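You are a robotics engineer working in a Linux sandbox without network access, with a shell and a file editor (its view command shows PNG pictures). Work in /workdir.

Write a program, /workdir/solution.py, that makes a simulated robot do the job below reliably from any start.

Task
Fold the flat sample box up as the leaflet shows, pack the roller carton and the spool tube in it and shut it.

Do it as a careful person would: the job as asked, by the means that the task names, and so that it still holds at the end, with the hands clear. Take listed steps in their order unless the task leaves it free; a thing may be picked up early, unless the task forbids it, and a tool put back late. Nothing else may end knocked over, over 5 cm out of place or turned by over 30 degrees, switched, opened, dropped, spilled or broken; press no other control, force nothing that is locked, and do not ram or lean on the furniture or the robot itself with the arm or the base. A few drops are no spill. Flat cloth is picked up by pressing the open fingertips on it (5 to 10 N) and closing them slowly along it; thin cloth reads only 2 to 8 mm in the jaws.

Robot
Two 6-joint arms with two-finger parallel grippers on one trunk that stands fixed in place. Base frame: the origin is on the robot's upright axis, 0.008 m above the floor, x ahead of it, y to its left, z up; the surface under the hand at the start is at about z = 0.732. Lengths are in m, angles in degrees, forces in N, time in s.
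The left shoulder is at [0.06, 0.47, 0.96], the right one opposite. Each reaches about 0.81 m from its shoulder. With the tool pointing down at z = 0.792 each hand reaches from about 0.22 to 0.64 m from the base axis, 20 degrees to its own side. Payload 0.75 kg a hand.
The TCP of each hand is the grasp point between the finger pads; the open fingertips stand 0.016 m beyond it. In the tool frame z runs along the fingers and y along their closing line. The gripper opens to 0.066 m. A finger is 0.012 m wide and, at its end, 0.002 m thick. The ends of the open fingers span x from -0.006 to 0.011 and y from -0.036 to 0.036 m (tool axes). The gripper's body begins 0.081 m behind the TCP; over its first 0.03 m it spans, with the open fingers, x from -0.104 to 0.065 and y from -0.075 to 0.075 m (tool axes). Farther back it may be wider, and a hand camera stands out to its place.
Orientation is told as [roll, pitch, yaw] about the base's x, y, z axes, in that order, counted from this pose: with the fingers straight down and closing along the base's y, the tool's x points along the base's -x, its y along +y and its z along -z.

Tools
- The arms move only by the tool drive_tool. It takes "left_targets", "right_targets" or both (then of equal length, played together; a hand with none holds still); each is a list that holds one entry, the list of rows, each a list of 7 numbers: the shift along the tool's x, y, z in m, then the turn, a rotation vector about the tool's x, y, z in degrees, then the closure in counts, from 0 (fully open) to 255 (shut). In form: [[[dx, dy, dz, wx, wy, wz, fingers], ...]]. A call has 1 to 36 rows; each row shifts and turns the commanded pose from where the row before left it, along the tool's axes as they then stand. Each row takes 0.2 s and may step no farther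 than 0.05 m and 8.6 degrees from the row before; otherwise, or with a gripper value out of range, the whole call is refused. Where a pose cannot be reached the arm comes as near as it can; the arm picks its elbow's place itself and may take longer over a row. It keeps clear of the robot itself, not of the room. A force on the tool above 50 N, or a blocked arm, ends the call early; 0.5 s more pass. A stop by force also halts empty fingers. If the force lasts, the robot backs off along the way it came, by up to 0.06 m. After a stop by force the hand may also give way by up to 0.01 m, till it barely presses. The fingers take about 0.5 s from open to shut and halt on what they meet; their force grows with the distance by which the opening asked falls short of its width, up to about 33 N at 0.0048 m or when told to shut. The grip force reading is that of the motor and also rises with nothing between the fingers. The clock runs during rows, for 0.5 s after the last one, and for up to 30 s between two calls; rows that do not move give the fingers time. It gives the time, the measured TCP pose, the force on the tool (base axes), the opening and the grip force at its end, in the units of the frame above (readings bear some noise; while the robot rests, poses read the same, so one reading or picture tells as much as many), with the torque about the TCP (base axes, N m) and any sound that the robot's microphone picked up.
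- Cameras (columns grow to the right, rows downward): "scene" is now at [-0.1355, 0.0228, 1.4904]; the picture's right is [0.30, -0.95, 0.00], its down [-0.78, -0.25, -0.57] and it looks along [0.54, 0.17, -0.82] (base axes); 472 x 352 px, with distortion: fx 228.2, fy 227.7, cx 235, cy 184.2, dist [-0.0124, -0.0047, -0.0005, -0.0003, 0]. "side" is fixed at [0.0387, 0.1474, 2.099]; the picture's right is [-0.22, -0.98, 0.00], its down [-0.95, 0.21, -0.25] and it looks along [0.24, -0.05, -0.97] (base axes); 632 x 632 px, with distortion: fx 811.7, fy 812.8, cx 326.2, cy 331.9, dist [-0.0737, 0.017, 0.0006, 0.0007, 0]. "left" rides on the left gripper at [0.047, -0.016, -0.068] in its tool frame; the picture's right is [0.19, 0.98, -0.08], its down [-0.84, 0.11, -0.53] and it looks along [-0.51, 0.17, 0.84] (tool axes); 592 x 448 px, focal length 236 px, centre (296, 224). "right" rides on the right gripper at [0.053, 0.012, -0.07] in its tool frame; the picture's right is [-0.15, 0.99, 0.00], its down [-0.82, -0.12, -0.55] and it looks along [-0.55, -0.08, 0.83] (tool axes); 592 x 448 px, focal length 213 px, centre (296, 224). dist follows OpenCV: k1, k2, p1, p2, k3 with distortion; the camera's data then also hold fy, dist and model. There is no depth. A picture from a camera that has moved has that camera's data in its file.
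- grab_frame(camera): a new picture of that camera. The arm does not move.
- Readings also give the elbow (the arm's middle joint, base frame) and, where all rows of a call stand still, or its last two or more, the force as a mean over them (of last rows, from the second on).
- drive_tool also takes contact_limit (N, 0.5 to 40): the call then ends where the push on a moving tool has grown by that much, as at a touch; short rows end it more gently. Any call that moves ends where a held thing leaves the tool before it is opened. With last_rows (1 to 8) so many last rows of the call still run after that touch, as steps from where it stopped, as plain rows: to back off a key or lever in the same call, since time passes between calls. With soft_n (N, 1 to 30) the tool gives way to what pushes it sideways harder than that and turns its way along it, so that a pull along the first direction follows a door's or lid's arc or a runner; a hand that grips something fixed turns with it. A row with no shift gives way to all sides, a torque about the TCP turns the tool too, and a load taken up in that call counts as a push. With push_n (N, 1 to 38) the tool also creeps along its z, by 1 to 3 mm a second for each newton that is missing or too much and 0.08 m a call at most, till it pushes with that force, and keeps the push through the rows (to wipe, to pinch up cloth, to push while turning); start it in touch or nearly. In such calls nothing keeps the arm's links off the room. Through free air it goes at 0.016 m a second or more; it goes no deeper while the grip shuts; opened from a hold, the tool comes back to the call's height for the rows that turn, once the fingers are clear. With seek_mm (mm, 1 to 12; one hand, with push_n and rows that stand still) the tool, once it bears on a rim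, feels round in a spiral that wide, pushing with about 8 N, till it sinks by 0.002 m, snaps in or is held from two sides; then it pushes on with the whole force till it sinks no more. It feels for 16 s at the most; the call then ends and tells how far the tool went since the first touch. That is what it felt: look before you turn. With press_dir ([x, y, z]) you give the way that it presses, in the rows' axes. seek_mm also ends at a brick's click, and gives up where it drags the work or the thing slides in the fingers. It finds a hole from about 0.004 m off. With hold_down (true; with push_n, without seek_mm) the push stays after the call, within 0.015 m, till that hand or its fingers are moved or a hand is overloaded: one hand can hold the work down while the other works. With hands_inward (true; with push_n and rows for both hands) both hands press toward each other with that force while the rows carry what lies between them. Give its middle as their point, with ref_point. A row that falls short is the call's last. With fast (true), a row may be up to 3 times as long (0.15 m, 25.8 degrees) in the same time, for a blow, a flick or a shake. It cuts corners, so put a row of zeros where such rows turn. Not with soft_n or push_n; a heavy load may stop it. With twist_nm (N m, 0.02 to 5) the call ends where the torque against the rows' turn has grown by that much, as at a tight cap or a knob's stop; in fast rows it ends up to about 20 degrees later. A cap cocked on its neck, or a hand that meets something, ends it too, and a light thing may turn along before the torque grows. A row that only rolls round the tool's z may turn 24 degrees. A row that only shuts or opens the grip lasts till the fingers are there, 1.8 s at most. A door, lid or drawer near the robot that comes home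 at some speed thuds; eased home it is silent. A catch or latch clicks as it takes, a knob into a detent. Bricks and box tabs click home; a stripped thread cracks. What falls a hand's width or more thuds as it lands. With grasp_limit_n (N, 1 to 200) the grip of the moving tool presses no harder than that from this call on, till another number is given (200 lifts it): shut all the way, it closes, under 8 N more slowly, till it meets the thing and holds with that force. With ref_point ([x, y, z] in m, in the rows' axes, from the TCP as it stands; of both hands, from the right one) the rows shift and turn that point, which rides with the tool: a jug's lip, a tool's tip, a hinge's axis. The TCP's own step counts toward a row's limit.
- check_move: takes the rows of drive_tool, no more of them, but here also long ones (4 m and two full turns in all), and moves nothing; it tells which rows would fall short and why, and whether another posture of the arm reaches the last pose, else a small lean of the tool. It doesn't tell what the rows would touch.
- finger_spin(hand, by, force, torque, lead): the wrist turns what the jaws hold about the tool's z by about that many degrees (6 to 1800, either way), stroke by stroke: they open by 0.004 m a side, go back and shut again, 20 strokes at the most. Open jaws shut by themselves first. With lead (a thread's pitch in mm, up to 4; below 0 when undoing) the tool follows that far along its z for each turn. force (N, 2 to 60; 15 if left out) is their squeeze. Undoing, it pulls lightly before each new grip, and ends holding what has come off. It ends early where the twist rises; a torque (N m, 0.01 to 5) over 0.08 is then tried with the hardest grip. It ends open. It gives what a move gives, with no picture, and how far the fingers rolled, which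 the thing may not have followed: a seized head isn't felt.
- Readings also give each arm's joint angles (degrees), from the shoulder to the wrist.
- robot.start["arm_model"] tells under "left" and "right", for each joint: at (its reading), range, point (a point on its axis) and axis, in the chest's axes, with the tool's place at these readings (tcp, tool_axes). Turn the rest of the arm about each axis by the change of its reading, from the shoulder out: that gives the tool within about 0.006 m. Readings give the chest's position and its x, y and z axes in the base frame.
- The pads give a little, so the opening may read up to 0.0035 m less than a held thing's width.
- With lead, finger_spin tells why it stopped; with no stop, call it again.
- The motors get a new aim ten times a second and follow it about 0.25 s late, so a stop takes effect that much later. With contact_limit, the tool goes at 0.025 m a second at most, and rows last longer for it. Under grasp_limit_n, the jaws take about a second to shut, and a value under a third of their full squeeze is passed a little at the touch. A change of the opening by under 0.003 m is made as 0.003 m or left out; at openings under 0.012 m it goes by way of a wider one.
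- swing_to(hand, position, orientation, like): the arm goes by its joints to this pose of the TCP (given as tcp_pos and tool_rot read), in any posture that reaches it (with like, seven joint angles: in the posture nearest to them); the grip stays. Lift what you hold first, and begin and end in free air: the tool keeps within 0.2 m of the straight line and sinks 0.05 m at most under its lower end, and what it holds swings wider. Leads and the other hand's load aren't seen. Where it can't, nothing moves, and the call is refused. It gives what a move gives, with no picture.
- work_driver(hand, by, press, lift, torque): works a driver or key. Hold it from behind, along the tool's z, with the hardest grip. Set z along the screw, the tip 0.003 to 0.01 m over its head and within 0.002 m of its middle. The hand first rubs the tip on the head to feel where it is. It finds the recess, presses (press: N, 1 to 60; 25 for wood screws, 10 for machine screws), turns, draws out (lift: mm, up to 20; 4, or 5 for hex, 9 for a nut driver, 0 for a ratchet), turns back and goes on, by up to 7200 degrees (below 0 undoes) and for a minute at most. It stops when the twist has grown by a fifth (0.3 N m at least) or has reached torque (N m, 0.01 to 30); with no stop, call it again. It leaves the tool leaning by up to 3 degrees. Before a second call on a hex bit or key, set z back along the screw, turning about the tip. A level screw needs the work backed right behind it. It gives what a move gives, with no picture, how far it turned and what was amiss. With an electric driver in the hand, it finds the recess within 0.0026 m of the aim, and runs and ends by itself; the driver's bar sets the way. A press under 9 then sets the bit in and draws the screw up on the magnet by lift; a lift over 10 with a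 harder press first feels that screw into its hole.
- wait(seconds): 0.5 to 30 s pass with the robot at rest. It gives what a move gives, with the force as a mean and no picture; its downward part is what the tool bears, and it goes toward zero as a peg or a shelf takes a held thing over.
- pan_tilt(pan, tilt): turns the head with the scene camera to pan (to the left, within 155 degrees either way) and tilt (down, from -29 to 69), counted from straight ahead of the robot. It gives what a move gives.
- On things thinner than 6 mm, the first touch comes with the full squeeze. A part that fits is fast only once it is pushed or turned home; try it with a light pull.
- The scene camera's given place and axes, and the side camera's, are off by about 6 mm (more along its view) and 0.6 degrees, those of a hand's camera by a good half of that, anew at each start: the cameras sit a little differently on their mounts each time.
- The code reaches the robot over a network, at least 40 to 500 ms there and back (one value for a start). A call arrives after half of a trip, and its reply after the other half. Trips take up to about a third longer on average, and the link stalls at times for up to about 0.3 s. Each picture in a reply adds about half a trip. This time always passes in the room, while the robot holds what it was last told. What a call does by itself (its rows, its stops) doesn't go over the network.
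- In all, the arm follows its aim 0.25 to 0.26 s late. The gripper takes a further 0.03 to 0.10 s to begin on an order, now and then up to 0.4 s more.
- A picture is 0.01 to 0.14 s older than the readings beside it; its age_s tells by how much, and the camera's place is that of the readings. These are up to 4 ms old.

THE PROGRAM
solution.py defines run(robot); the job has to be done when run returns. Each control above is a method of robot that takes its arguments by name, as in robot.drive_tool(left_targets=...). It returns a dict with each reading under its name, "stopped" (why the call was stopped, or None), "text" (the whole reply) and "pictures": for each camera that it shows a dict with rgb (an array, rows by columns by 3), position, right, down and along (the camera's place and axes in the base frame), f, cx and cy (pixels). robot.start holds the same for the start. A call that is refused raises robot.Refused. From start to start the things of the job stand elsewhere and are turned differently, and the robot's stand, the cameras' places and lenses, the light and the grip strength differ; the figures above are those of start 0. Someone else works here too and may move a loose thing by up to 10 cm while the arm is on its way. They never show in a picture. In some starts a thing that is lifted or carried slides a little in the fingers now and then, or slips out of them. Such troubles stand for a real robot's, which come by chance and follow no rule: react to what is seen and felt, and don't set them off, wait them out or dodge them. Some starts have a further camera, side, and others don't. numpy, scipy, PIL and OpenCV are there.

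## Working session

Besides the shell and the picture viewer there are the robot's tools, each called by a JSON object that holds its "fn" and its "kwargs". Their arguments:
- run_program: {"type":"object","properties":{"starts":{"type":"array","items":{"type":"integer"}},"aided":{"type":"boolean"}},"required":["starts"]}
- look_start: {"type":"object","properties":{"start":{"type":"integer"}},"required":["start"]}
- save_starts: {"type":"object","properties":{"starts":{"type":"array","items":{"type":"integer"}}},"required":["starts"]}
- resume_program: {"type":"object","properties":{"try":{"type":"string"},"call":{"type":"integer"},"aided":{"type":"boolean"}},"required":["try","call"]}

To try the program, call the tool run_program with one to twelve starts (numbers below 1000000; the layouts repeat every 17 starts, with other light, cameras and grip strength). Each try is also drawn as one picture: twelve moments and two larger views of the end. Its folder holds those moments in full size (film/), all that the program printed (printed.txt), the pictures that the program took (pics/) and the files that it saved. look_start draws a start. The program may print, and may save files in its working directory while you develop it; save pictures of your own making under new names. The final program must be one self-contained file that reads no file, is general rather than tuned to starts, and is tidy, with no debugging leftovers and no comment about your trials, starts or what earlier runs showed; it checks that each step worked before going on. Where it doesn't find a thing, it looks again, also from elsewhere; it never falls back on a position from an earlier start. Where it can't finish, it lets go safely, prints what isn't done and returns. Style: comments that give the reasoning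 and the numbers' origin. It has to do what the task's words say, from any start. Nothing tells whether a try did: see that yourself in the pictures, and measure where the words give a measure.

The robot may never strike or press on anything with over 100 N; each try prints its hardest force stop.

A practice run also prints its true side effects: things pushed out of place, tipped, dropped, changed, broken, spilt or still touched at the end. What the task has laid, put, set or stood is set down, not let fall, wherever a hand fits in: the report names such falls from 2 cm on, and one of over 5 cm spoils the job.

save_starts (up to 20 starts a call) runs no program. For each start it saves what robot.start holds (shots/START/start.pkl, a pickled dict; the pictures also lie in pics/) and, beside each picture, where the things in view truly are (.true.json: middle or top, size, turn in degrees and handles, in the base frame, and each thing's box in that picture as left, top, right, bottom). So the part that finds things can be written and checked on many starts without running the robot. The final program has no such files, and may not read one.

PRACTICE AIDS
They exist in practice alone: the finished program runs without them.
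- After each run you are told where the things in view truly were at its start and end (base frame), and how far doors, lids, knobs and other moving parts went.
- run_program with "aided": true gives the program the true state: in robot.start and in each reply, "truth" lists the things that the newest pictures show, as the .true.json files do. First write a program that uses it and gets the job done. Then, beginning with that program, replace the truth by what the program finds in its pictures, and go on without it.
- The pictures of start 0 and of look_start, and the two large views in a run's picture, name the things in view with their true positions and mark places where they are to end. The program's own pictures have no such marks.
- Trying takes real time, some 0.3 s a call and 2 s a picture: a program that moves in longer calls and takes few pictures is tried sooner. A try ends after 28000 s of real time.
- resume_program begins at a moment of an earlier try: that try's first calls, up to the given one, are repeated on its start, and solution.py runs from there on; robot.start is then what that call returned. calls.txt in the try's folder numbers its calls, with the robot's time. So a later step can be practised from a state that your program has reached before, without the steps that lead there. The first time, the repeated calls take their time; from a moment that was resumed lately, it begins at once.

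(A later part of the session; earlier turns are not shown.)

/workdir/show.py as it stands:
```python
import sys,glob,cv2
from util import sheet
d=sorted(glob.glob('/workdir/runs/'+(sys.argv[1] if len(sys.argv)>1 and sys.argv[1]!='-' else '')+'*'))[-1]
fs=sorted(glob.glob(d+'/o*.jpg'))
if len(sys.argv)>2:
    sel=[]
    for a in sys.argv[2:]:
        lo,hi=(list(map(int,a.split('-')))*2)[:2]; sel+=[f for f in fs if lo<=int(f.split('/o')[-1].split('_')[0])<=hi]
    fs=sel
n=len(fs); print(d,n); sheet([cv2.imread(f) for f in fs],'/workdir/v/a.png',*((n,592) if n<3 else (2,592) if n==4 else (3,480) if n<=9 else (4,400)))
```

```bash
cd /workdir && cat m.sh l.sh mk.sh; ./l.sh 405 411 059_start37 | cut -c1-260
```

```text
n() { /workdir/l.sh "$@" | grep -v "^   fit" | cut -c1-230; }; n "$@"
#!/bin/bash
# l.sh from to [run]: only the lines in this range
cd /workdir; python3 - "$@" <<'Q'
import sys,glob,re
a=sys.argv[1:]; lo,hi=int(a[0]),int(a[1])
d=sorted(glob.glob('runs/'+(a[2] if len(a)>2 else '*')))[-1]; n=0
for l in open(d+'/out.txt'):
    l=l.rstrip(); m=re.match(r'(\d+) (dr|sw|wa) t\d+',l)
    if m: n=int(m[1])
    if lo<=n<=hi:
        l=re.sub(r' (dr) t\d+','',l); l=re.sub(r'([bF])\[(.*?)\]',lambda m:m[1]+'['+' '.join('%.0f'%float(x) for x in m[2].split())+']',l)
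        print(l[:200])
Q
#!/bin/bash
cd /workdir; cat src/*.py dev/dbg.py dev/$1.py > solution.py; python3 -m py_compile solution.py
405 L b[-106 41 35] e[5.2 4.2 -0.2] F[-1 4 3] w2.3 box [365 3 751] -13 t0
406 L b[-82 28 35] e[4.4 5.1 -0.3] F[-5 4 15] w2.5
  plan raise the lid right 1 55 | card=15 0s
407 R b[77 -196 112] e[-0.9 2.5 -0.4] F[-2 -2 2] w65.7
   fit left 0.68 [-6.5 1.3 0.1] -4.2 side-=95(89) wing-=66(72)
   fit right 0.08 [-6.0 1.4 0.1] -3.9 side-=95(89) wing-=66(72)
   fit scene 0.30 [-3.8 -6.6 0.2] -4.2 be+=81(86) wing-=63(72)
MISHAP 410 the box is not where it was @ shut>tuck_wings>look
411 L b[-87 72 84] e[-0.9 0.2 -1.2] F[3 -1 -2] w26.4
```

```bash
cd /workdir && ./l.sh 398 432 059_start37 | cut -c1-200; python3 show.py 059_start37 408-410
```

```text
400 wa t1018
CHECKPOINT 12 059_start37 400 t1018
STEP 12 shut the lid
  plan take a side left 1 side- -1 20 -45 | card=12 0s
401 L b[-87 24 70] e[-0.0 1.3 -0.8] F[3 -2 -2] w23.9
   fit left 0.86 [-0.7 6.4 0.2] 0.5 wing-=66(72)
403 L b[-87 24 37] e[-0.7 1.2 1.6] F[-1 2 3] w23.9
404 L b[-88 24 35] e[-1.3 1.7 -0.3] F[-2 3 3] w2.1
405 L b[-106 41 35] e[5.2 4.2 -0.2] F[-1 4 3] w2.3 box [365 3 751] -13 t0
406 L b[-82 28 35] e[4.4 5.1 -0.3] F[-5 4 15] w2.5
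  plan raise the lid right 1 55 | card=15 0s
407 R b[77 -196 112] e[-0.9 2.5 -0.4] F[-2 -2 2] w65.7
   fit left 0.68 [-6.5 1.3 0.1] -4.2 side-=95(89) wing-=66(72)
   fit right 0.08 [-6.0 1.4 0.1] -3.9 side-=95(89) wing-=66(72)
   fit scene 0.30 [-3.8 -6.6 0.2] -4.2 be+=81(86) wing-=63(72)
MISHAP 410 the box is not where it was @ shut>tuck_wings>look
411 L b[-87 72 84] e[-0.9 0.2 -1.2] F[3 -1 -2] w26.4
412 sw t1042 L b[-91 74 143] e[-4.1 2.6 57.8] F[-0 -0 -2] w26.4
413 sw t1044 L b[-212 414 225] e[-125.7 341.6 66.6] F[2 1 -0] w26.4
414 R b[93 -261 132] e[0.3 2.4 -2.0] F[1 1 -3] w65.7
415 sw t1048 R b[92 -263 151] e[-0.7 0.2 17.2] F[2 1 -3] w65.7
416 sw t1050 R b[-56 -336 222] e[-148.8 -72.8 63.3] F[-0 -0 -2] w65.7
417 L b[-10 39 248] e[-1.0 2.7 2.9] F[-4 3 -2] w65.9
   fit left 0.14 [-7.5 -1.5 0.2] -5.0 back=47(43) wing-=66(72)
   fit scene 0.56 [-2.5 1.3 0.2] -4.2 back=47(43) be-=90(86) flap=45(51) wing-=66(72)
   fit left 0.82 [0.6 5.3 0.1] 0.0 wing-=66(72)
   fit scene 0.79 [0.7 5.8 0.1] -0.0 wing-=66(72)
   fit left 0.93 [0.7 6.3 0.1] -0.0 lid=10(5) wing-=66(72)
   fit scene 0.84 [0.8 6.4 0.1] 0.0 wing-=66(72)
  plan take a side left 1 side- -1 20 -45 | card=12 0s
420 L b[-86 21 70] e[0.4 -1.0 -0.9] F[3 -2 -2] w24.5
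   fit left 0.87 [-0.4 6.4 0.1] -0.2 wing-=66(72)
422 L b[-88 22 38] e[-1.1 -0.7 2.4] F[-1 -0 1] w24.5
423 L b[-87 22 38] e[-0.9 -0.7 2.1] F[-3 2 5] w1.9
424 L b[-86 24 38] e[5.5 5.0 2.2] F[-5 8 8] w2.3
425 L b[-81 28 38] e[5.2 5.4 2.1] F[-4 5 17] w2.3
  plan raise the lid right 1 55 |  0s
426 R b[79 -198 114] e[0.5 -2.2 -1.3] F[-2 -1 1] w65.7
   fit left 0.55 [-8.6 -0.0 0.1] -2.8 side-=98(89) wing-=66(72)
   fit right 0.04 [-8.1 -0.1 0.1] -3.1 side-=98(89) wing-=66(72)
   fit scene 0.27 [-4.5 -5.7 0.1] -4.8 lid=10(5) wing-=64(72)
MISHAP 429 the box is not where it was @ shut>tuck_wings>look
430 L b[-88 71 85] e[-1.5 -1.2 -0.3] F[3 -2 -2] w26.2
431 sw t1082 L b[-92 73 143] e[-5.0 1.2 58.0] F[0 -0 -2] w26.2
432 sw t1084 L b[-212 413 226] e[-125.9 341.2 67.0] F[2 0 -0] w26.2
/workdir/runs/059_start37 3
```

View /workdir/v/a.png

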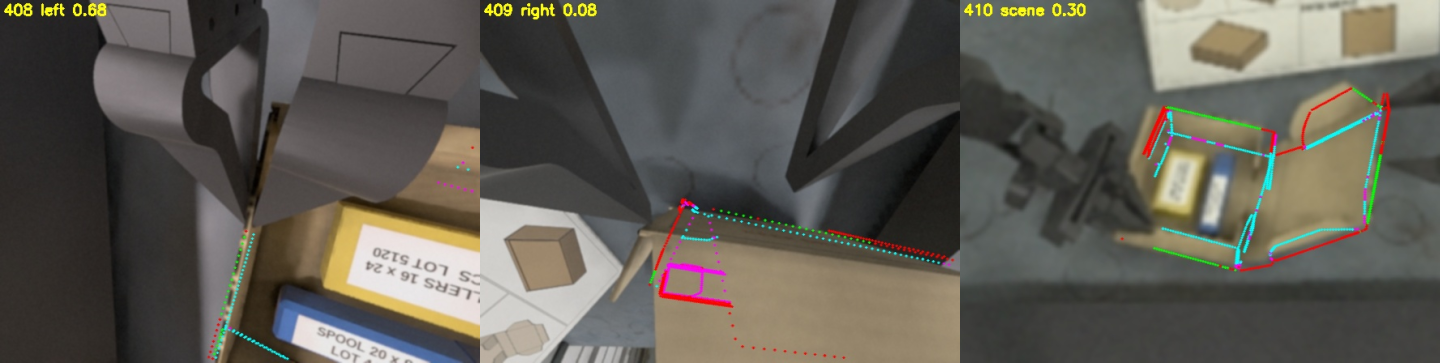

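```bash
cd /workdir && cat src/f_fold.py
```

```text
# ---------------------------------------------------------------- folding

SIDES = ((1, "+"), (-1, "-"))
FLIPS = (1, -1)          # the two ways round in which a hand can take the same hold
KEEPS = 0.58             # the share of a bend that a crease keeps, when it is held for some seconds
# How far ahead the box lies: the far side is in reach only when the box is near, and the hand
# clears the robot's deck at the near side only when the box is far.
NEAR, MIDWAY, FAR = 0.32, 0.355, 0.385
WING_BEND = 126
OVERBEND = 130           # degrees, so that a side or an ear stays at about 75


def press(newtons):
    return (0, 0, -newtons)


def carried(pose, here, there):
    """The pose of a hand that goes with the box from one place to another."""
    turn = rz(there[2] - here[2])
    return Pose([*there[:2], 0] + turn @ (pose.tip - [*here[:2], 0]), turn @ pose.axes, pose.opening, turn @ pose.push)


class Folder(Surveyor):
    """The leaflet's steps. Each goes by the crease angles as last seen, so it can be tried again."""

    def __init__(self, robot):
        super().__init__(robot)
        self.aside, self.slips, self.misses, self.overbent = 0.0, 0, 0, []

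    def require(self, **least):
        for crease, degrees in least.items():
            if self.est.angle(crease) < degrees:
                raise Stuck(f"the {crease} stays at {self.est.angle(crease):.0f} degrees")

    def rolled(self):
        return self.est.angle("top") + self.est.angle("inner")

    def shape(self, place=None, **degrees):
        """The panels' frames as they are, but for these creases and, if given, the box's place."""
        angles = {**self.est.angles(), **{c: a * DEG for c, a in degrees.items()}}
        x, y, yaw = self.place() if place is None else place
        return folded(angles, np.array([x, y, self.bench() + CARD / 2]), rz(yaw))

    def raised_sides(self):
        """Those that are steep enough for a finger to get under them."""
        return [side for side in ("side+", "side-") if self.est.angle(side) > 27]

    def station(self, x):
        """Where the box is worked on: between the shoulders, this far ahead."""
        return np.array([x, self.aside, 0])

    def choose_station(self):
        """Square before the robot, or as little aside as keeps the blank 20 mm off the leaflet."""
        def room(aside):
            return min(from_solid(self.obstacles["leaflet"], placed(EDGE_POINT, (FAR, aside, 0), self.bench())).min(), 0.02)
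        self.aside = max(np.arange(-8, 9) * 0.005, key=lambda aside: room(aside) - abs(aside) / 4)

    def pinch(self, hand, pose):
        self.move(0.05, rest=4, grasp_limit_n=HARD, **{hand: [pose, pose.but(opening=SHUT)]})
        if not 0.8 * MM < self.est.opening[hand] < CARD + 3 * MM:
            raise Stuck("the fingers have missed the card")

    def slide(self, hand, place):
        """Takes the box, which this hand has by a side, to (x, y, yaw). That side is lifted a
        little, as the soft arm would trail far behind if it pressed the card on the bench."""
        here, pose = self.place(), self.aim(hand).but()
        if not np.allclose(place, here):
            way = [carried(pose, here, at).but(2 * MM * EZ) for at in np.linspace(here, place, 5)]
            self.move(0.06, rest=1, **{hand: way + [carried(pose, here, place)]})
            self.est.x[self.est.at["place"]] = place
            self.est.loosen_box()

    def tipped(self, pose, y, degrees, place=None):
        """The pose of a hand that goes with the box as that tips about a line across it at y (mm)."""
        R, t = self.shape(place)["bottom"]
        turn, pivot = rot(degrees * DEG * R[:, 0]), t + y * MM * R[:, 1]
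        return Pose(pivot + turn @ (pose.tip - pivot), turn @ pose.axes, pose.opening)

    def bring(self, place, slack=1.0):
        """Fetches the box to (x, y, yaw) by a side, as nearly as there is room for."""
        for wider in (1, 2, 3):
            if (abs(wrap(place - self.place())) < max(slack, wider) * np.array([0.008, 0.011, 3 * DEG])).all():
                return
            for hand in HANDS:
                if self.aim(hand).push.any():
                    self.withdraw(hand, 0.07)
            angles = {side: self.est.angle(side) for side in self.raised_sides()}
            try:
                hand, _, goal = self.take_side(angles, HANDS, place)
            except Cramped:
                return
            self.slide(hand, goal)
            self.withdraw(hand, opening=0.04)
            for side, angle in angles.items():
                self.est.expect(side, angle, 3)
            self.inspect(hand)

    def best_place(self, x, options, path_of, touched, dislike=None, trouble=0.0, **holds):
        """Where, near the station x, a step has the most room, and so has a hand that holds the
        box at the pose given for it. The box may stay where it is if that adds less risk than
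        the trouble of moving it."""
        here, least = self.place(), 1e9

        def ease(place, start=self.station(x)):
            nonlocal least
            self.est.x[self.est.at["place"]] = place
            card = card_points(self.est.frames())
            gaps = [from_solid(planes, card).min() for planes in self.obstacles.values()]
            gaps.append(0.035 - self.off_bench(card[CARD_PANEL == 0]).max())
            cost = 3 * np.linalg.norm((place - start) * [1, 1, 0.25]) + np.exp(-np.array(gaps) / (6 * MM)).sum()
            cost += sum(self.risk(hand, [(carried(pose, here, place), self.est.frames())], NAMES) for hand, pose in holds.items())
            cost += self.safest(options, path_of, touched, (), dislike, least + trouble + 0.01 - cost)[1]
            least = min(least, cost)
            return -cost
        steps = np.array([0.012, 0.012, 4 * DEG])
        place, best = climb(ease, self.station(x), steps, 1)
        if best < -1:
            # Between the deck and the leaflet, the best place may lie beyond worse ones.
            around = self.station(x) + np.array(list(itertools.product((-4, -2, 0, 2), (-2.5, 0, 2.5), (-2.5, 0, 2.5)))) * steps
            place, best = climb(ease, max([place, *around], key=ease), steps, 1)
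        return here if ease(here, here) > best - trouble else place

    def arrange(self, what, x, options, path_of, touched, dislike=None):
        """Chooses a way of doing a step, after moving the box if that is worth it."""
        options = list(options)
        if self.raised_sides() and self.safest(options, path_of, touched, (), dislike, 0.5)[0] is None:
            self.bring(self.best_place(x, options, path_of, touched, dislike, trouble=0.4))
        return self.choose(what, options, path_of, touched, (), dislike)

    def bear_down(self, hand, pose, newtons):
        self.move(0.05, **{hand: [pose.but(5 * MM * EZ)] + [pose.but(push=press(k * newtons)) for k in (0, 0.3, 0.6, 1)]})

    def lever(self, x, sides):
        """One stroke at a side that lies too flat for a finger to get under it. One finger pins
        the bottom 12 mm from the crease, the other squeezes the side's cut edge, and the hand
        tilts inward, so no net force shoves the light blank."""
        def span(side):
            return (12 + 48 * math.cos(self.est.angle(side) * DEG)) * MM

        def pose(side, flip, along, lean, tilt, width, height=0, inset=12):
            _, at, out, _ = PANELS[side]
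            hinge = np.cross(out, EZ)
            axes = rot(tilt * DEG * hinge) @ rot(lean * DEG * out) @ aimed(-EZ, flip * out)
            height += 1.5 + 5 * abs(math.sin(lean * DEG))
            return on_panel(self.est.frames()["bottom"], at / MM - inset * out + along * hinge + height * EZ, axes, width, -flip)

        def path(_, top, side, *hold):
            return [(pose(side, *hold, tilt, OPEN if tilt < 0 else span(side) - 2 * MM),
                     self.shape(**{side: self.est.angle(side) + max(tilt, 0)})) for tilt in (-3, top / 2, top)]

        def dislike(hand, top, side, flip, along, lean):
            return ((40 - top) / 20 + abs(along) / 500 + abs(lean) / (40 if self.est.angle(side) < 8 else 200)
                    + 0.2 * (hand != self.busy))
        # Tilted by over 40 degrees, the sharp fingertip would dig into the card.
        hand, top, *hold = self.arrange(
            "lever up a side", x, itertools.product(HANDS, (40, 32), sides, FLIPS, (-50, -25, 0, 25, 50), (0, -10, 10, -20, 20)),
            path, ("bottom", *sides), dislike)
        angle, width = self.est.angle(hold[0]), span(hold[0])
        self.take_turn(hand)
        self.travel(hand, pose(*hold, -3.5, OPEN, 18 + 48 * math.sin(angle * DEG), 14))
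        self.look(hand)
        # The pinning finger slides while the jaws close, so it presses hard only after that.
        self.bear_down(hand, pose(*hold, -3.5, OPEN, 0, 14), 10)
        self.move(0.05, rest=2, **{hand: pose(*hold, -3.5, width + MM, 0, 13).but(push=press(10))})
        self.move(0.05, rest=3, **{hand: [pose(*hold, -2, width + MM, 0, 13).but(push=press(n)) for n in (25, 40)]})
        # The edge is lifted by friction, so a stiff crease needs a hard squeeze, and the pin must
        # stand that, short of the 50 N at which the robot stops. Hence the force readings on the way.
        grip, pin = ((15, 33), (21, 39), (26, 42), (19, 42), (30, 43))[self.slips % 5]

        def stroke(tilt, newtons):
            return pose(*hold, tilt, width - (1.5 + 0.1 * tilt) * MM).but(opening=width - 16 * MM, push=press(newtons))
        asked = 40 + (31 - np.clip(self.force[hand][2], 14, 33)) / 0.7
        self.move(0.05, grasp_limit_n=15, **{hand: [stroke(tilt, asked) for tilt in [-2.5] * 7 + [0, 4]]})
        for share, tilts in ((0.6, (6, 8)), (1, (11, 14)), (1, (17, 20))):
            asked += np.clip(pin - np.linalg.norm(self.force[hand]), -8, 8)
            self.move(0.05, grasp_limit_n=15 + share * (grip - 15), **{hand: [stroke(tilt, asked) for tilt in tilts]})
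        # From here on the press adds to the squeeze, and would pull the pin along.
        self.move(0.05, rest=12, grasp_limit_n=0.7 * grip,
                  **{hand: [stroke(tilt, asked - tilt + (45 - pin) / 0.7) for tilt in range(24, top + 1, 4)]})
        # If the jaws have closed as far as they were told, they have slipped off the flat side.
        reached = angle + (14 if angle < 15 and self.est.opening[hand] < width - 13 * MM else top - 5)
        self.move(0.05, **{hand: stroke(20, 14)})
        self.move(0.05, grasp_limit_n=HARD,
                  **{hand: [pose(*hold, 15, opening, height) for opening, height in ((width - 4 * MM, 3), (OPEN, 6))]})
        self.withdraw(hand)
        self.est.expect(hold[0], max(KEEPS * reached, angle), 8)
        self.inspect(hand, 0)
        self.slips += self.est.angle(hold[0]) < angle + 5

    def on_side(self, side, flip, along, lean, angle=90, opening=SHUT, place=None):
        """A pinch deep down a side; once the back is up, at its rim, above what may lie in the box."""
        _, at, out, _ = PANELS[side]
        height = 38 if self.est.angle("back") > 25 else 16
        return on_panel(self.shape(place, **{side: angle})[side], at / MM + height * out + along * EY,
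                        rz(lean * DEG) @ aimed(-out, flip * EZ), opening)

    def take_side(self, sides, hands, goal, bend=90, partners=(), places=(-40, -20, 0, 20, 40), tip=(0, 0), **later):
        """Squeezes a half-raised side upright between the fingers, in a way that leaves room to
        bend it on, to slide the box to the goal, and to tip it or to set later crease angles there. Gives
        the hand, its pose for any angle of the side, and how far it can take the box."""
        def astride(side, *hold):
            outward = 0.024 * math.cos(self.est.angle(side) * DEG)
            return pose(side, *hold, 90, 0.024 + 1.8 * outward).but(
                self.est.box_pose()[1] @ PANELS[side][2] * outward - 0.6 * outward * EZ)

        def path(_, share, side, *hold):
            there = here + share * miss
            stops = [(here, 90), (here, bend), ((here + there) / 2, 90), (there, 90)]
            return ([(astride(side, *hold), self.shape())]
                    + [(pose(side, *hold, angle, CARD, at), self.shape(at, **{side: angle})) for at, angle in stops]
                    + [(self.tipped(pose(side, *hold, 90, CARD, there), *tip, there), self.shape(there, **{side: 90}, **later))])

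        def dislike(hand, share, side, flip, along, lean):
            return 1.5 * (1 - share) + abs(along) / 300 + abs(lean) / 300 + 0.2 * (hand != self.busy)
        pose, here, miss = self.on_side, self.place(), wrap(goal - self.place())
        hand, share, *hold = self.choose(
            "take a side", itertools.product(hands, (1, 0.6, 0.3), sides, FLIPS, places, (0, -10, 10, -20, 20, -30, 30, -45, 45)),
            path, ("bottom", *sides), partners, dislike)
        self.take_turn(hand)
        self.travel(hand, astride(*hold).but((self.bench() + 0.073 - pose(*hold).tip[2]) * EZ))
        self.look(hand)
        self.move(0.05, **{hand: astride(*hold)})
        self.move(0.025, rest=3, **{hand: pose(*hold, 90)})
        self.est.expect(hold[0], 88, 6)
        if not 0.8 * MM < self.est.opening[hand] < 10 * MM:
            raise Stuck("the fingers have missed a side")
        return hand, functools.partial(pose, *hold), here + share * miss

    def raise_side(self, to_do):
        """Levers up a side, whichever has more room, until it can be pinched and overbent. The
        first is done where the blank lies; from then on it is a handle to move the blank by."""
        for _ in range(12):
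            low = [side for side in ("side+", "side-") if self.est.angle(side) < (45 if side in self.overbent else 62)]
            if len(low) < to_do:
                return
            side = max(low, key=self.est.angle)
            x, next_x = (NEAR, FAR) if side == "side+" else (FAR, NEAR)
            if side not in self.raised_sides():
                self.lever(x, [s for s in low if s == side or self.est.angle(side) < 8])
                continue
            hand, pose, goal = self.take_side([side], HANDS, self.station(next_x if len(low) > 1 else MIDWAY), OVERBEND)
            self.move(0.05, **{hand: [pose(110), pose(OVERBEND)]})
            self.call("wait", seconds=7)
            self.overbent.append(side)
            self.move(0.05, **{hand: [pose(110), pose(90)]})
            self.slide(hand, goal)
            self.est.expect(side, KEEPS * OVERBEND, 8)
            self.withdraw(hand, opening=0.045)
            self.inspect(hand)
        raise Stuck("a side does not stay up")

    def holding_down(self, hand, places, work, x=0):
        """How to stand both open fingertips on the flat card, at one of these places along it,
        clear of the other hand's work. Gives a function for that pose."""
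        def pose(y, yaw, lean):
            return on_panel(self.est.frames()["bottom"], (x, y, 1.5 + 5 * abs(math.sin(lean * DEG))),
                            rz(yaw * DEG) @ ry(lean * DEG) @ DOWN, 0.04)
< truncated lines 260-330 >
...es - 18:
                self.bend(hand, end + " ear" + tag, grips, degrees, stands, MIDWAY, places, 12)
        self.withdraw(other(hand))

    def hold_far_side(self, options, work, touched, dislike, last, tip=(0, 0)):
        """The right hand takes the box to where the left one's work has room, and keeps clear of
        that work's last pose. Gives its pose for any angle of the side."""
        place = functools.partial(self.best_place, FAR, options, work, touched, dislike, 0.2)
        _, hold, _ = self.take_side(["side+"], ["right"], place(right=self.on_side("side+", -1, -20, -30)), 90, [last], (-40, -20), tip)
        self.slide("right", place(right=self.aim("right")))
        return hold

    def raise_front(self):
        """The right hand tips the blank by its far side, so that one finger of the left hand gets
        under the inner wall's edge. That finger walks the whole front up, close to the held side."""
        edge, tip = PANELS["inner"][3][:, 1].max() / MM - 2, (-160, 6)

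        def shape(wall, roll, tilt):
            return self.shape(front=wall, top=0.6 * roll, inner=0.4 * roll)

        def pose(flip, x, heading, wall, roll, tilt):
            R, t = folded({"front": wall * DEG, "top": 0.6 * roll * DEG, "inner": 0.4 * roll * DEG})["inner"]
            # Until the panel is steeper than the finger, its edge rides on the finger's face.
            # The tip stays 6 mm over the bench, on which it would jam.
            slope = max(wall + roll, 90 - tilt) * DEG
            rim = R @ [x, edge, -1.5] + t / MM
            point = rim - min(27, (rim[2] - 4.5) / math.sin(slope)) * rx(slope) @ EY
            axes = rz(heading * DEG) @ rx(-tilt * DEG) @ aimed(-EZ, flip * EY)
            # Of the roll's two creases, the one that gives first stays the softer one. That must be
            # the lower one, so the finger pushes near it and drags the wall straight.
            push = R @ ([0, np.interp(roll, (25, 50), (0, 7)), 11] if wall > 90 else [0, min(wall / 15 - 3, 0), min(wall / 8, 3)])
            frame = self.est.frames()["bottom"]
            return on_panel(frame, point, axes, 0.056 if wall < 15 else 0.036, flip).but(push=frame[0] @ push)

        def stages():
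            wall, roll = max(self.est.angle("front"), 9), max(self.rolled(), 8)
            later = [(20, 12, 45), (35, 15, 45), (50, 15, 45), (65, 15, 40), (80, 15, 35), (90, 20, 30),
                     (92, 35, 30), (92, 50, 28), (92, 70, 25)]
            return [(wall, roll, 45)] + [(w, max(r, roll), tilt) for w, r, tilt in later if w > wall]

        def work(_, *grip):
            return [(pose(*grip, *s), shape(*s)) for s in stages()[:1] + stages()[::-3][::-1]]

        def dislike(_, flip, x, heading):
            return (60 - x) / 50 + abs(heading) / 100
        options = list(itertools.product(["left"], FLIPS, (60, 45, 30), (0, -20, 20)))
        touched = ("bottom", "front", "top", "inner", "front ear+", "front ear-")
        hold = self.hold_far_side(options, work, touched, dislike, pose(1, 60, 0, *stages()[-1]), tip)
        _, *grip = self.choose("raise the front wall", options, work, touched, [self.aim("right")], dislike)
        outward = self.est.box_pose()[1][:, 1]
        self.travel("left", pose(*grip, *stages()[0]).but(0.035 * outward + 0.02 * EZ))
        self.look(*HANDS)
        first, *path = [pose(*grip, *s) for s in stages()]
        self.move(0.04, left=first.but(0.035 * outward), right=self.tipped(hold(90), tip[0], tip[1] * (self.est.angle("front") < 9)))
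        self.move(0.03, left=first.but())
        self.move(0.03, left=first, right=[hold(92), hold(92).but(push=press(25))])
        for crease, angle in (("front", 50), ("top", 20), ("inner", 6)):
            self.est.expect(crease, angle, 8)
        self.move(0.05, rest=10, left=path, right=[hold(92).but(push=press(25) - [0.5, 0.5, 0] * p.push) for p in path])
        self.move(0.06, left=[p.but() for p in path[::-1][:7]], right=hold(90).but(push=press(10)))
        self.withdraw("left")
        self.withdraw("right", 0.06, 0.04)
        self.est.expect("side+", KEEPS * OVERBEND, 3)
        self.take_turn("left")
        self.inspect("left", 40)
        self.require(front=30)

    def raise_back(self):
        """The left hand tips the box forward, so that the right one can take the flap by its
        faces. A push would fold the lid's crease, the weaker one. So the flap is pulled up and
        over, and bent back a little: both keep the lid straight."""
        def shape(back, lid, flap):
            return self.shape(back=back, lid=lid, flap=flap)

        def pose(flip, slant, x, back, lid, flap, pull=0):
            frames = shape(back, lid, flap)
            return on_panel(frames["flap"], (x, -280, 0), aimed(rz(slant * DEG) @ EY, flip * EZ),
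                            SHUT).but(push=-pull * frames["lid"][0][:, 1])

        def astride(*grip):
            """Where the flap is once the box is tipped. The lid then sags by 3 degrees."""
            back, lid, flap = map(self.est.angle, ("back", "lid", "flap"))
            return self.tipped(pose(*grip, back + tip[1] / 6, lid, flap), *tip).but(opening=0.06)
        # The flap has to be 0.1 m high for the hand's rail to clear the bench.
        tip = (74, min(self.est.angle("back") * 0.6 + self.est.angle("lid") * 0.45 - 18, 0))
        rise = [(21, 8, -10, 6), (28, 10, -13, 12), (42, 10, -14, 11), (60, 10, -14, 9), (75, 10, -14, 8), (92, 16, -14, 9)]
        fall = [(80, 8, 0, 2), (68, 5, 0, 0), (56, 3, 0, 0)]

        def work(_, *grip):
            return [(p, shape(*rise[0][:3])) for p in (astride(*grip).back(0.045), astride(*grip))] + [
                (pose(*grip, *s), shape(*s[:3])) for s in rise]

        def dislike(_, flip, slant, x):
            return abs(slant) / 200 + abs(x) / 100
        options, touched = list(itertools.product(["right"], FLIPS, (0, -10, -20, -30), (0, -20, -40))), ("lid", "flap")
        goal = self.best_place(FAR, options, work, touched, dislike, 0.1, left=self.on_side("side-", -1, 0, 0))
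        _, hold, goal = self.take_side(["side-"], ["left"], goal, places=(0, 20), tip=tip)
        self.slide("left", goal)
        _, *grip = self.choose("raise the back", options, work, touched, (), dislike)
        down = self.holding_down("left", (-10, 10), work("right", *grip), 0.75 * grip[2])
        self.travel("right", astride(*grip).back(0.045))
        self.look(*HANDS)
        self.move(0.04, rest=2, left=[self.tipped(hold(90), tip[0], k * tip[1]) for k in (0.5, 1)])
        self.move(0.04, right=astride(*grip))
        self.pinch("right", astride(*grip).but(opening=0.02))
        self.withdraw("left", 0.07, 0.03)
        self.travel("left", down().back(0.1))
        rise = [s for s in rise if s[0] > self.est.angle("back")] or rise[-1:]
        self.move(0.06, left=down().back(0.035))
        self.move(0.04, left=down().but(5 * MM * EZ), right=pose(*grip, *rise[0][:3]))
        self.bear_down("left", down(), 33)
        for crease, angle in (("back", 46), ("lid", 6), ("flap", 0)):
            self.est.expect(crease, angle, 8)
        path = [pose(*grip, *s) for s in rise]
        self.move(0.05, right=path, left=[down().but(push=press(33) - [0.5, 0.5, 0] * p.push) for p in path])
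        for _, tag in SIDES:
            self.est.expect("back ear" + tag, 87, 4)
        self.call("wait", seconds=20)
        self.move(0.06, right=[pose(*grip, *s) for s in fall], left=down().but(push=press(30)))
        self.withdraw("right", opening=0.03)
        self.take_turn("right")
        self.inspect("right", -100)
        self.require(back=25)

    def bend_wing(self, s, degrees, stands):
        grips = [(s * 106, y, 90 + s * slant) for slant in (25, 35, 45, 60) for y in (-228, -205)]
        self.bend("right", "wing+" if s > 0 else "wing-", grips, degrees, stands, FAR, (10, 25), 28)

    def fold_wings(self):
        """Wings and flap are bent only a little past square: their spring holds the lid shut."""
        for s, tag in SIDES:
            if self.est.angle("wing" + tag) < KEEPS * WING_BEND - 18:
                self.bend_wing(s, WING_BEND, [{}, {"back": (None, 55)}])
        if self.est.angle("flap") < KEEPS * 93 - 18:
            self.bend("right", "flap", [(1.1 * slant, -280, 90 + slant) for slant in (0, -20, -30, -40, -50)], 93,
                      [{"back": (None, a), "lid": (None, 0)} for a in (50, 45, 40, 35, 30)], FAR, (10, 25), 28)
        self.withdraw("left", 0.08)
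        self.bring(np.array([FAR, 0, -5 * DEG]), 2.5)
        self.press_front()

    def on_inner_wall(self, wall, roll, axes, opening, finger, x=0):
        """One fingertip on the outside of the inner wall, 8 mm short of its tab's edge, with the
        front wall at one angle and the two creases above it at another, taken together."""
        R, t = folded({"front": wall * DEG, "top": roll * DEG / 2, "inner": roll * DEG / 2})["inner"]
        point = R @ [x, 170, -1.5] + t / MM
        push = R[:, 2] * (1.5 + roll / 20) if roll <= 90 else (0, (roll - 90) / 25, -8)
        frame = self.est.frames()["bottom"]
        return on_panel(frame, point, axes, opening, finger).but(push=frame[0] @ push)

    def roll_front(self):
        """While a side leans outward, its ear sticks up and jams the inner wall. So the right
        hand holds the far side upright, and the left one's spare finger pushes the near side in."""
        hand, x = "left", -53 - 4 * min(self.misses, 2)

        def pose(flip, wall, roll, heading, dip, lean, opening):
            """One finger on the inner wall; the other lies toward this heading, and dips."""
            closing = rz(heading * DEG) @ ry(dip * DEG) @ EX
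            along = rot(lean * DEG * closing) @ rz(heading * DEG) @ ry(dip * DEG) @ -EZ
            if opening is None:
                opening = (86 + x) / math.cos(dip * DEG) * MM
            return self.on_inner_wall(wall, roll, aimed(along, flip * closing), opening, -flip, x)

        def stages():
            """Up to where the inner wall lies level, 10 mm over the ears; there the side is pushed
            in. Then down, and round till the spare finger stands outside the front wall."""
            wall, roll = self.est.angle("front"), min(self.rolled(), 120)
            dips = np.arctan(np.array([21.5, 14, 7, 2]) / (86 + x)) / DEG       # that keep it 10 mm down the side
            later = [((wall + 88) / 2, (roll + 60) / 2, 180, 18, 18, OPEN), (88, 60, 180, 24, 15, OPEN),
                     (88, 72, 180, 26, 10, OPEN), (88, 86, 180, dips[0], 10, OPEN), (88, 86, 180, dips[0], 10, None),
                     (88, 103, 180, dips[1], 5, None), (88, 120, 180, dips[2], 0, None), (88, 135, 180, dips[3], 0, None),
                     (88, 135, 180, 0, 0, OPEN), (88, 135, 150, -4, 0, OPEN), (88, 135, 120, -8, 0, OPEN),
                     (88, 135, 90, -12, 0, OPEN), (90, 135, 90, -12, 0, 0.047), (90, 150, 90, -12, 0, 0.039)]
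            return [(max(wall - 22, 18), roll - 8, 180, 8, 15, OPEN)] + [(w + r - max(r, roll), max(r, roll), *rest) for w, r, *rest in later]

        def work(_, flip):
            return [(pose(flip, *s), self.shape(front=s[0], top=s[1] / 2, inner=s[1] / 2)) for s in stages()[::2]]
        options = list(itertools.product([hand], FLIPS))
        touched = ("bottom", "front", "top", "inner", "front ear+", "front ear-", "side-")
        hold = self.hold_far_side(options, work, touched, None, pose(1, *stages()[-1]))
        self.move(0.05, right=hold(89).but(push=press(14)))
        self.est.expect("front", self.est.angle("front") - 4, 6)      # the far ear has come down on it
        _, flip = self.choose("roll the front wall", options, work, touched, [self.aim("right")])
        self.travel(hand, pose(flip, *stages()[0]).back(0.025))
        self.look("right", hand)
        path = [pose(flip, *s) for s in stages()]
        for crease, angle in (("front", 50), ("top", 55), ("inner", max(self.est.angle("inner"), 22))):
            self.est.expect(crease, angle, 8)
        self.move(0.04, rest=2, left=path[:5])
        if self.lag(hand)[2] > 0.009:
            self.misses += 1
            raise Stuck("the spare finger has come down on the near side")
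        # Too high, the spare finger would pass over the side; too low, the ears would stay caught.
        level = [p.but(np.clip(-self.lag(hand)[2], -0.008, 0.005) * EZ, push=p.push) for p in path[4:6]]
        self.move(0.04, rest=7, left=level[:1] * 2 + level[1:])
        self.move(0.04, rest=2, left=path[6:])
        if self.lag(hand)[2] > 0.014:
            raise Stuck("an ear is in the way of the inner wall")
        self.est.expect("inner", 50, 8)
        # The hand leans, so that the squeeze lifts the inner wall's tabs over the bottom to their
        # slots. Each squeeze softens the crease that resists this.
        home = pose(flip, 90, 180, 90, -12, 0, 0.017)
        self.sounds.clear()
        for _ in range(4):
            self.move(0.02, rest=12, grasp_limit_n=HARD, left=home.but(0.012 * EZ, SHUT))
            self.move(0.02, right=hold(91).but(push=press(14)))
            for grip, newtons in ((12, 15), (12, 30), (12, 45), (8, 40), (5, 25)):
                self.move(0.02, rest=3, grasp_limit_n=grip, left=home.but(0.005 * EZ, SHUT, press(newtons)))
                if "".join(self.sounds).count("click") > 1:
                    break
            if "click" in "".join(self.sounds):
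                self.set_locked()
                break
            self.move(0.02, rest=4, grasp_limit_n=HARD, left=[home.but(0.008 * EZ, 0.03), pose(flip, 90, 158, 90, -12, 0, 0.033)])
        self.withdraw(hand, 0.07, 0.03)
        self.withdraw("right", 0.06, 0.03)
        self.take_turn(hand)
        self.inspect(hand, 30)
        self.require(front=80)

    def set_locked(self):
        self.locked = ("front", "top", "inner", "side+", "side-", "front ear+", "front ear-")
        for crease in self.locked:
            self.est.expect(crease, 89.5, 2)

    def lock_front(self):
        if self.est.angle("front") < 36:
            self.raise_front()
        if self.est.angle("front") < 80:
            self.bring(self.station(MIDWAY), 4)
            self.roll_front()
        self.press_front()

    def press_front(self):
        """Presses on the rolled wall's top, so that the tabs are fully home."""
        def pose(_, flip, lean):
            return on_panel(self.est.frames()["bottom"], (0, 70.8, 50), rx(lean * DEG) @ aimed(-EZ, flip * EX), 0.05)
        self.take_turn("left")
        way = self.choose("press the front wall", itertools.product(["left"], FLIPS, (0, -10)),
                          lambda *way: [(pose(*way), self.shape())], NAMES, dislike=lambda _, flip, lean: -lean / 50)
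        self.travel("left", pose(*way).but(0.03 * EZ))
        self.look("left")
        self.move(0.03, rest=10, left=[pose(*way).but(push=press(newtons)) for newtons in (0, 15, 35)])
        self.withdraw("left")
        self.set_locked()
```

```bash
cd /workdir && cat src/c_motion.py src/d_plan.py
```

```text
# ---------------------------------------------------------------- moving

OPEN, SHUT = 0.066, 0.0
HARD = 200               # the grip limit that lifts the limit


class Stuck(Exception):
    """A step that cannot be done, or that has failed."""


class Cramped(Stuck):
    """A move for which there is no room."""


class Pose:
    """Where a hand's fingertips are to be, their opening (None: as before), and the force in N
    with which they are to bear on what they touch."""

    def __init__(self, tip, axes, opening=None, push=(0, 0, 0)):
        self.tip, self.axes = np.array(tip, float), axes
        self.opening, self.push = opening, np.array(push, float)

    def but(self, shift=(0, 0, 0), opening=None, push=(0, 0, 0)):
        return Pose(self.tip + shift, self.axes, self.opening if opening is None else opening, push)

    def back(self, distance):
        return self.but(-distance * self.axes[:, 2])

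    def toward(self, other, share):
        return Pose(self.tip + share * (other.tip - self.tip),
                    self.axes @ rot(share * rotvec(self.axes.T @ other.axes)),
                    self.opening + share * (other.opening - self.opening),
                    self.push + share * (other.push - self.push))


def on_panel(frame, point, axes, opening, finger=0):
    """The pose that puts the middle of one finger's end (+1 or -1; 0: midway between the two)
    at a point of a panel. Point (mm) and tool axes are given as on the flat blank."""
    R, t = frame
    middle = np.array([3.4 * MM, finger * opening / 2, 0])
    return Pose(t + R @ (np.array(point) * MM - axes @ middle), R @ axes, opening)


class Arm:
    """Turns wanted joint angles into commands. A joint with friction stays behind its command
    by a fixed angle, on the side that it came from, so the command is given that much lead."""

    # From readings against commands: the droop and the friction both grow with a joint's load.
    DROOP = np.array([0, 0.87, 0.35, 0.3, 0.3, 0]) * DEG
    LAG = np.array([0.06, 0, 0, 0.1, 0.22, 0.12]) * DEG
    LAG_BY_LOAD = np.array([0, 0.55, 0.35, 0, 0, 0]) * DEG
    STIFFNESS = np.array([130, 450, 400, 40, 100, 20.0])          # N m a radian, from pressing

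    def __init__(self, hand, q, pose):
        self.hand, self.aim = hand, pose
        self.restart(q)

    def restart(self, q):
        """A stop makes the measured pose the command, from which the arm then sinks a little."""
        self.wanted, self.lost = q, True
        self.way = np.clip(3 * weight_torques(self.hand, q), -1, 1) * (self.DROOP > 0)
        self.command = q + self.lead(q)

    def lead(self, q):
        load = weight_torques(self.hand, q)
        return (self.LAG + self.LAG_BY_LOAD * abs(load)) * self.way - self.DROOP * load

    def row(self, q, pose):
        """The drive row that leads to these joint readings."""
        self.way = np.clip(self.way + wrap(q - self.wanted) / (0.1 * DEG), -1, 1)
        p0, R0 = forward(self.hand, self.command)[:2]
        self.aim, self.wanted = pose, q
        self.command = q + self.lead(q) + jacobian(self.hand, q)[:3].T @ pose.push / self.STIFFNESS
        self.command[4] = min(self.command[4], 124.5 * DEG)       # the wrist's end would stop both arms
        p1, R1 = forward(self.hand, self.command)[:2]
        shift, turn = (p1 - TIP * R1[:, 2]) - (p0 - TIP * R0[:, 2]), rotvec(R0.T @ R1)
        # What a row cannot hold is left to the next one.
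        excess = max(np.linalg.norm(shift) / 0.049, np.linalg.norm(turn) / (8.5 * DEG))
        if excess > 1:
            shift, turn = shift / excess, turn / excess
            self.command = inverse(self.hand, p0 + shift + TIP * R0 @ (rot(turn)[:, 2] - EZ), R0 @ rot(turn))
        counts = round(255 * (1 - min(max(pose.opening / OPEN, 0), 1)))
        return [*map(float, shift @ R0), *map(float, turn / DEG), counts]


class Rig:
    """The robot together with the estimate: moves in true coordinates and takes pictures."""

    def __init__(self, robot):
        self.robot, self.sounds, self.force = robot, [], {}
        self.est = Estimate(robot.start)
        self.arms = {h: Arm(h, self.est.joints[h], Pose(*self.est.hand_pose(h), OPEN)) for h in HANDS}

    def call(self, tool, **arguments):
        reply = getattr(self.robot, tool)(**arguments)
        if "left_tcp_pos" in reply:
            self.sounds.append(reply.get("heard") or "")
            self.force = {hand: np.array(reply.get(hand + "_mean force", reply[hand + "_force"])) for hand in HANDS}
            self.est.take_readings(reply)
        return reply

    def aim(self, hand):
        return self.arms[hand].aim

    def tip(self, hand):
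        return self.est.hand_pose(hand)[0]

    def lag(self, hand):
        """How far the fingertips are from where they are to be."""
        return self.tip(hand) - self.aim(hand).tip

    def swing(self, hand, pose):
        """Goes by the joints, which also makes the commanded pose known exactly."""
        arm = self.arms[hand]
        q = self.est.joints_for(hand, pose.tip, pose.axes)
        tip, R = forward(hand, q)[:2]
        s = 1 if hand == "right" else -1
        like = np.array([s * q[0], q[1], 0, q[2], s * q[3], q[4], s * q[5]]) / DEG + [0, -11.3, 0, 11.3, 0, 0, 0]
        self.call("swing_to", hand=hand, position=(tip - TIP * R[:, 2]).tolist(), like=like.tolist(),
                  orientation=Rotation.from_matrix(R @ DOWN).as_euler("xyz", degrees=True).tolist())
        arm.way = np.sign(wrap(q - arm.wanted))
        arm.aim, arm.wanted, arm.command = pose.but(opening=arm.aim.opening), q, q
        arm.lost = False

    def move(self, speed=0.1, rest=0, **paths):
        """Leads each named hand through its poses (one, or a list), the hands in step, at this
        speed in m/s; then rests for so many rows."""
        options = {k: paths.pop(k) for k in list(paths) if k not in HANDS}
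        paths = {h: p if isinstance(p, list) else [p] for h, p in paths.items()}
        steps = {h: [] for h in paths}
        now = {h: self.aim(h) for h in paths}
        for k in range(max(map(len, paths.values()))):
            goal = {h: p[min(k, len(p) - 1)] for h, p in paths.items()}
            goal = {h: Pose(g.tip, g.axes, now[h].opening if g.opening is None else g.opening, g.push)
                    for h, g in goal.items()}
            count = math.ceil(max(max(np.linalg.norm(goal[h].tip - now[h].tip) / (0.2 * speed),
                                      np.linalg.norm(rotvec(now[h].axes.T @ goal[h].axes))
                                      / min(5.5 * DEG, speed * 2), 0.5) for h in paths))
            for h in paths:
                if now[h].opening == SHUT < goal[h].opening:
                    now[h] = now[h].but(opening=self.est.opening[h], push=now[h].push)
                steps[h] += [now[h].toward(goal[h], (i + 1) / count) for i in range(count)]
            now = goal
        self.drive({h: s + s[-1:] * rest for h, s in steps.items()}, **options)

    def drive(self, steps, go_on=6, **options):
        """Plays the steps. The robot also stops when card that both fingers touched gives way,
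        or when a load keeps the hand 3 degrees off its row; that is gone on from so many times."""
        while any(steps.values()):
            rows = {h + "_targets": [[self.arms[h].row(self.est.joints_for(h, p.tip, p.axes), p) for p in s[:36]]]
                    for h, s in steps.items()}
            reply, done = self.call("drive_tool", **rows, **options), 36
            stopped = reply["stopped"] or next((text for key, text in reply.items() if "out of reach" in key), None)
            if stopped:
                for hand in HANDS:
                    self.arms[hand].restart(self.est.joints[hand])
                row, go_on = re.search(r"row (\d+).*(held thing|short by 0.0 m)", stopped), go_on - 1
                if not row or go_on < 0:
                    for hand in steps:
                        self.arms[hand].aim = Pose(*self.est.hand_pose(hand), self.aim(hand).opening)
                    raise Stuck(stopped)
                count, done = max(map(len, steps.values())), max(int(row[1]) - 2, 0)
                steps = {h: steps.get(h, [self.aim(h)] * count) for h in HANDS}
            steps = {h: s[done:] for h, s in steps.items()}

    def picture(self, camera):
        pic = Picture(camera, self.call("grab_frame", camera=camera)["pictures"][camera])
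        self.est.attach(pic)
        return pic


# ---------------------------------------------------------------- keeping clear

def other(hand):
    return HANDS[hand == "left"]


def wires(corners, step=0.02):
    """Points along all edges of a convex body and across its faces."""
    pairs = {tuple(sorted(p)) for s in ConvexHull(corners).simplices for p in itertools.combinations(s, 2)}
    lines = [np.linspace(corners[a], corners[b], 2 + int(np.linalg.norm(corners[a] - corners[b]) / step))
             for a, b in pairs]
    return np.unique(np.vstack(lines).round(5), axis=0)


@functools.lru_cache(None)
def hand_shape(opening_mm):
    """The parts' planes, where each part's planes begin, and points on the hand above its tips."""
    parts = hand_parts(opening_mm * MM)
    planes = [solid(p) for p in parts]
    points = np.vstack([wires(p, 0.03) for p in parts])
    return np.vstack(planes), np.cumsum([0] + [len(p) for p in planes[:-1]]), points[points[:, 2] < -0.01]


def hand_points(pose):
    return pose.tip + hand_shape(4 * round(pose.opening / (4 * MM)))[2] @ pose.axes.T


def from_hand(pose, points):
    """How far these points are from each part of the hand; the first four are the fingers."""
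    planes, firsts, _ = hand_shape(4 * round(pose.opening / (4 * MM)))
    return np.maximum.reduceat(planes[:, :3] @ ((points - pose.tip) @ pose.axes).T + planes[:, 3:], firsts)


def from_solid(planes, points):
    return (points @ planes[:, :3].T + planes[:, 3]).max(1)


def card_samples():
    x, y = np.mgrid[-130:131:13, -295:176:13].reshape(2, -1) * MM
    panel = np.r_[panel_at(x, y), EDGE_PANEL[::3]]
    points = np.r_[np.c_[x, y, 0 * x], EDGE_POINT[::3]]
    return {name: points[panel == i] for i, name in enumerate(NAMES)}


CARD_POINTS = card_samples()
CARD_PANEL = np.repeat(range(len(NAMES)), [len(CARD_POINTS[name]) for name in NAMES])


def card_points(frames):
    return np.vstack([CARD_POINTS[name] @ frames[name][0].T + frames[name][1] for name in NAMES])


# Out of the other hand's way and of the head camera's view of the bench.
PARKED = {"left": Pose([0.28, 0.46, 0.98], DOWN, OPEN), "right": Pose([0.2, -0.3, 0.98], rz(30 * DEG) @ DOWN, OPEN)}


class Planner(Rig):
    """Chooses among ways of doing a step the one with the most room all round."""

    def __init__(self, robot):
        super().__init__(robot)
        self.obstacles, self.busy = {}, "left"

    def place(self):
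        """The box's x, y and yaw."""
        return self.est.x[self.est.at["place"]]

    def bench(self):
        return self.est.box_pose()[0][2] - CARD / 2

    def margins(self, hand, pose, frames, touched, partners):
        """The room left at a pose, in mm or degrees, the cheap checks first."""
        q = self.est.joints_for(hand, pose.tip, pose.axes, 1)
        wrist = pose.tip - (WRIST_TO_TCP + TIP) * pose.axes[:, 2]
        beyond = np.linalg.norm(wrist - SHOULDER[hand]) - UPPER_ARM - FOREARM
        yield "reach", 2 * (81 - q[1] / DEG) if beyond < 0 else -beyond / MM - 10
        # A nearly straight wrist would need fast rolls of the forearm.
        yield "wrist", min(172 - abs(q[3]) / DEG, 172 - abs(q[5]) / DEG, q[4] / DEG - 10, 124 - q[4] / DEG)
        points = hand_points(pose)
        forearm = np.linspace(wrist, forward(hand, q)[3][2], 7)
        yield "bench", 2 * (points[:, 2].min() - self.bench()) / MM
        # The robot halts of itself 20 mm short of its own body.
        yield "deck", 2 * (min(from_solid(DECK, points).min(), from_solid(DECK, forearm).min() - 0.04) / MM - 20)
        for name, planes in self.obstacles.items():
            if name not in touched:
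                yield name, min(from_solid(planes, points).min(), from_solid(planes, forearm).min() - 0.045) / MM
        for partner in partners:
            its_forearm = np.linspace(*forward(other(hand), inverse(other(hand), partner.tip, partner.axes))[3][2:4], 7)
            yield "other hand", min(from_hand(partner, points).min(), from_hand(pose, hand_points(partner)).min(),
                                    from_hand(partner, forearm).min() - 0.04,
                                    from_hand(pose, its_forearm).min() - 0.04) / MM - 15
        gaps = from_hand(pose, card_points(frames))
        gaps[:4, np.isin(CARD_PANEL, [i for i, name in enumerate(NAMES) if name in touched])] = np.inf
        yield "card", 2 * (gaps.min() - CARD / 2) / MM

    def risk(self, hand, path, touched=(), partners=(), limit=np.inf):
        """Of a path of (pose, frames): 1 where a margin is used up, 0.1 where 18 are left."""
        joints = np.array([inverse(hand, pose.tip, pose.axes) for pose, _ in path])
        if len(path) > 1 and abs(np.diff(joints, axis=0)).max() > 100 * DEG:
            return np.inf
        worst = {}
        for pose, frames in path[-1:] + path[:-1]:
            for name, margin in self.margins(hand, pose, frames, touched, partners):
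                worst[name] = max(worst.get(name, 0), math.exp(min(-margin / 8, 20)))
                if sum(worst.values()) > limit:
                    return np.inf
        return sum(worst.values())

    def safest(self, options, path_of, touched, partners, dislike, limit):
        """The option, a tuple that begins with the hand, whose path runs the least risk; and that risk."""
        best = None
        dislike = dislike or (lambda *option: 0)
        for option in sorted(options, key=lambda o: dislike(*o)):
            extra = dislike(*option)
            if extra >= limit:
                break
            cost = extra + self.risk(option[0], path_of(*option), touched, partners, limit - extra)
            if cost < limit:
                best, limit = option, cost
        return best, limit

    def choose(self, what, options, path_of, touched=(), partners=(), dislike=None, limit=2.5):
        best, _ = self.safest(options, path_of, touched, partners, dislike, limit)
        if best is None:
            raise Cramped("there is no room to " + what)
        return best

    def travel(self, hand, goal, touched=()):
        """Through free air by the joints, over what is in the way or round it."""
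        if np.linalg.norm(self.lag(hand)) > 0.015:
            self.arms[hand].aim, self.arms[hand].lost = Pose(*self.est.hand_pose(hand), self.aim(hand).opening), True
        if self.arms[hand].lost:
            self.swing(hand, self.aim(hand).but(0.02 * EZ))
        start, frames = self.aim(hand).but(), self.est.frames()
        goal = goal.but(opening=start.opening if goal.opening is None else goal.opening)

        def way(up, back, fineness):
            stops = [start] + [p.but(up * EZ + back * unit((SHOULDER[hand] - p.tip) * [0.3, 1, 0]))
                               for p in (start, goal) if up or back] + [goal]
            joints = [self.est.joints_for(hand, p.tip, p.axes) for p in stops]
            poses = []
            for a, b, qa, qb in zip(stops, stops[1:], joints, joints[1:]):
                speeds = np.array([jacobian(hand, q) @ (qb - qa) for q in np.linspace(qa, qb, 4)])
                count = 1 + int(fineness * max(np.linalg.norm(speeds[:, :3], axis=1).max() / 0.035,
                                               np.linalg.norm(speeds[:, 3:], axis=1).max() / (6.5 * DEG),
                                               abs(qb - qa).max() / (12 * DEG)))
                poses += [Pose(*self.est.hand_pose(hand, qa + k * (qb - qa)), a.toward(b, k).opening)
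                          for k in np.arange(1, count + 1) / count]
            return poses
        _, up, back = self.choose(
            "move the " + hand + " hand", itertools.product([hand], (0, 0.04, 0.09, 0.15), (0, 0.08, 0.16)),
            lambda _, up, back: [(p, frames) for p in way(up, back, 0.7)], touched, [self.aim(other(hand))],
            lambda _, up, back: 0.5 * (up + back), 6)
        self.drive({hand: way(up, back, 1) + [goal] * 2})

    def park(self, hand):
        if self.aim(hand).push.any():
            self.withdraw(hand, 0.07)
        if np.linalg.norm(self.aim(hand).tip - PARKED[hand].tip) > 0.01:
            self.travel(hand, PARKED[hand])

    def take_turn(self, hand):
        self.park(other(hand))
        self.busy = hand

    def withdraw(self, hand, distance=0.05, opening=None):
        """Opens the fingers, if an opening is given, and draws them back along themselves."""
        eased = [self.aim(hand).but()] * 3 * bool(self.aim(hand).push.any())
        pose = self.aim(hand).but(opening=opening)
        self.move(0.06, grasp_limit_n=HARD, **{hand: eased + [pose] * 3 + [pose.back(distance)]})
```

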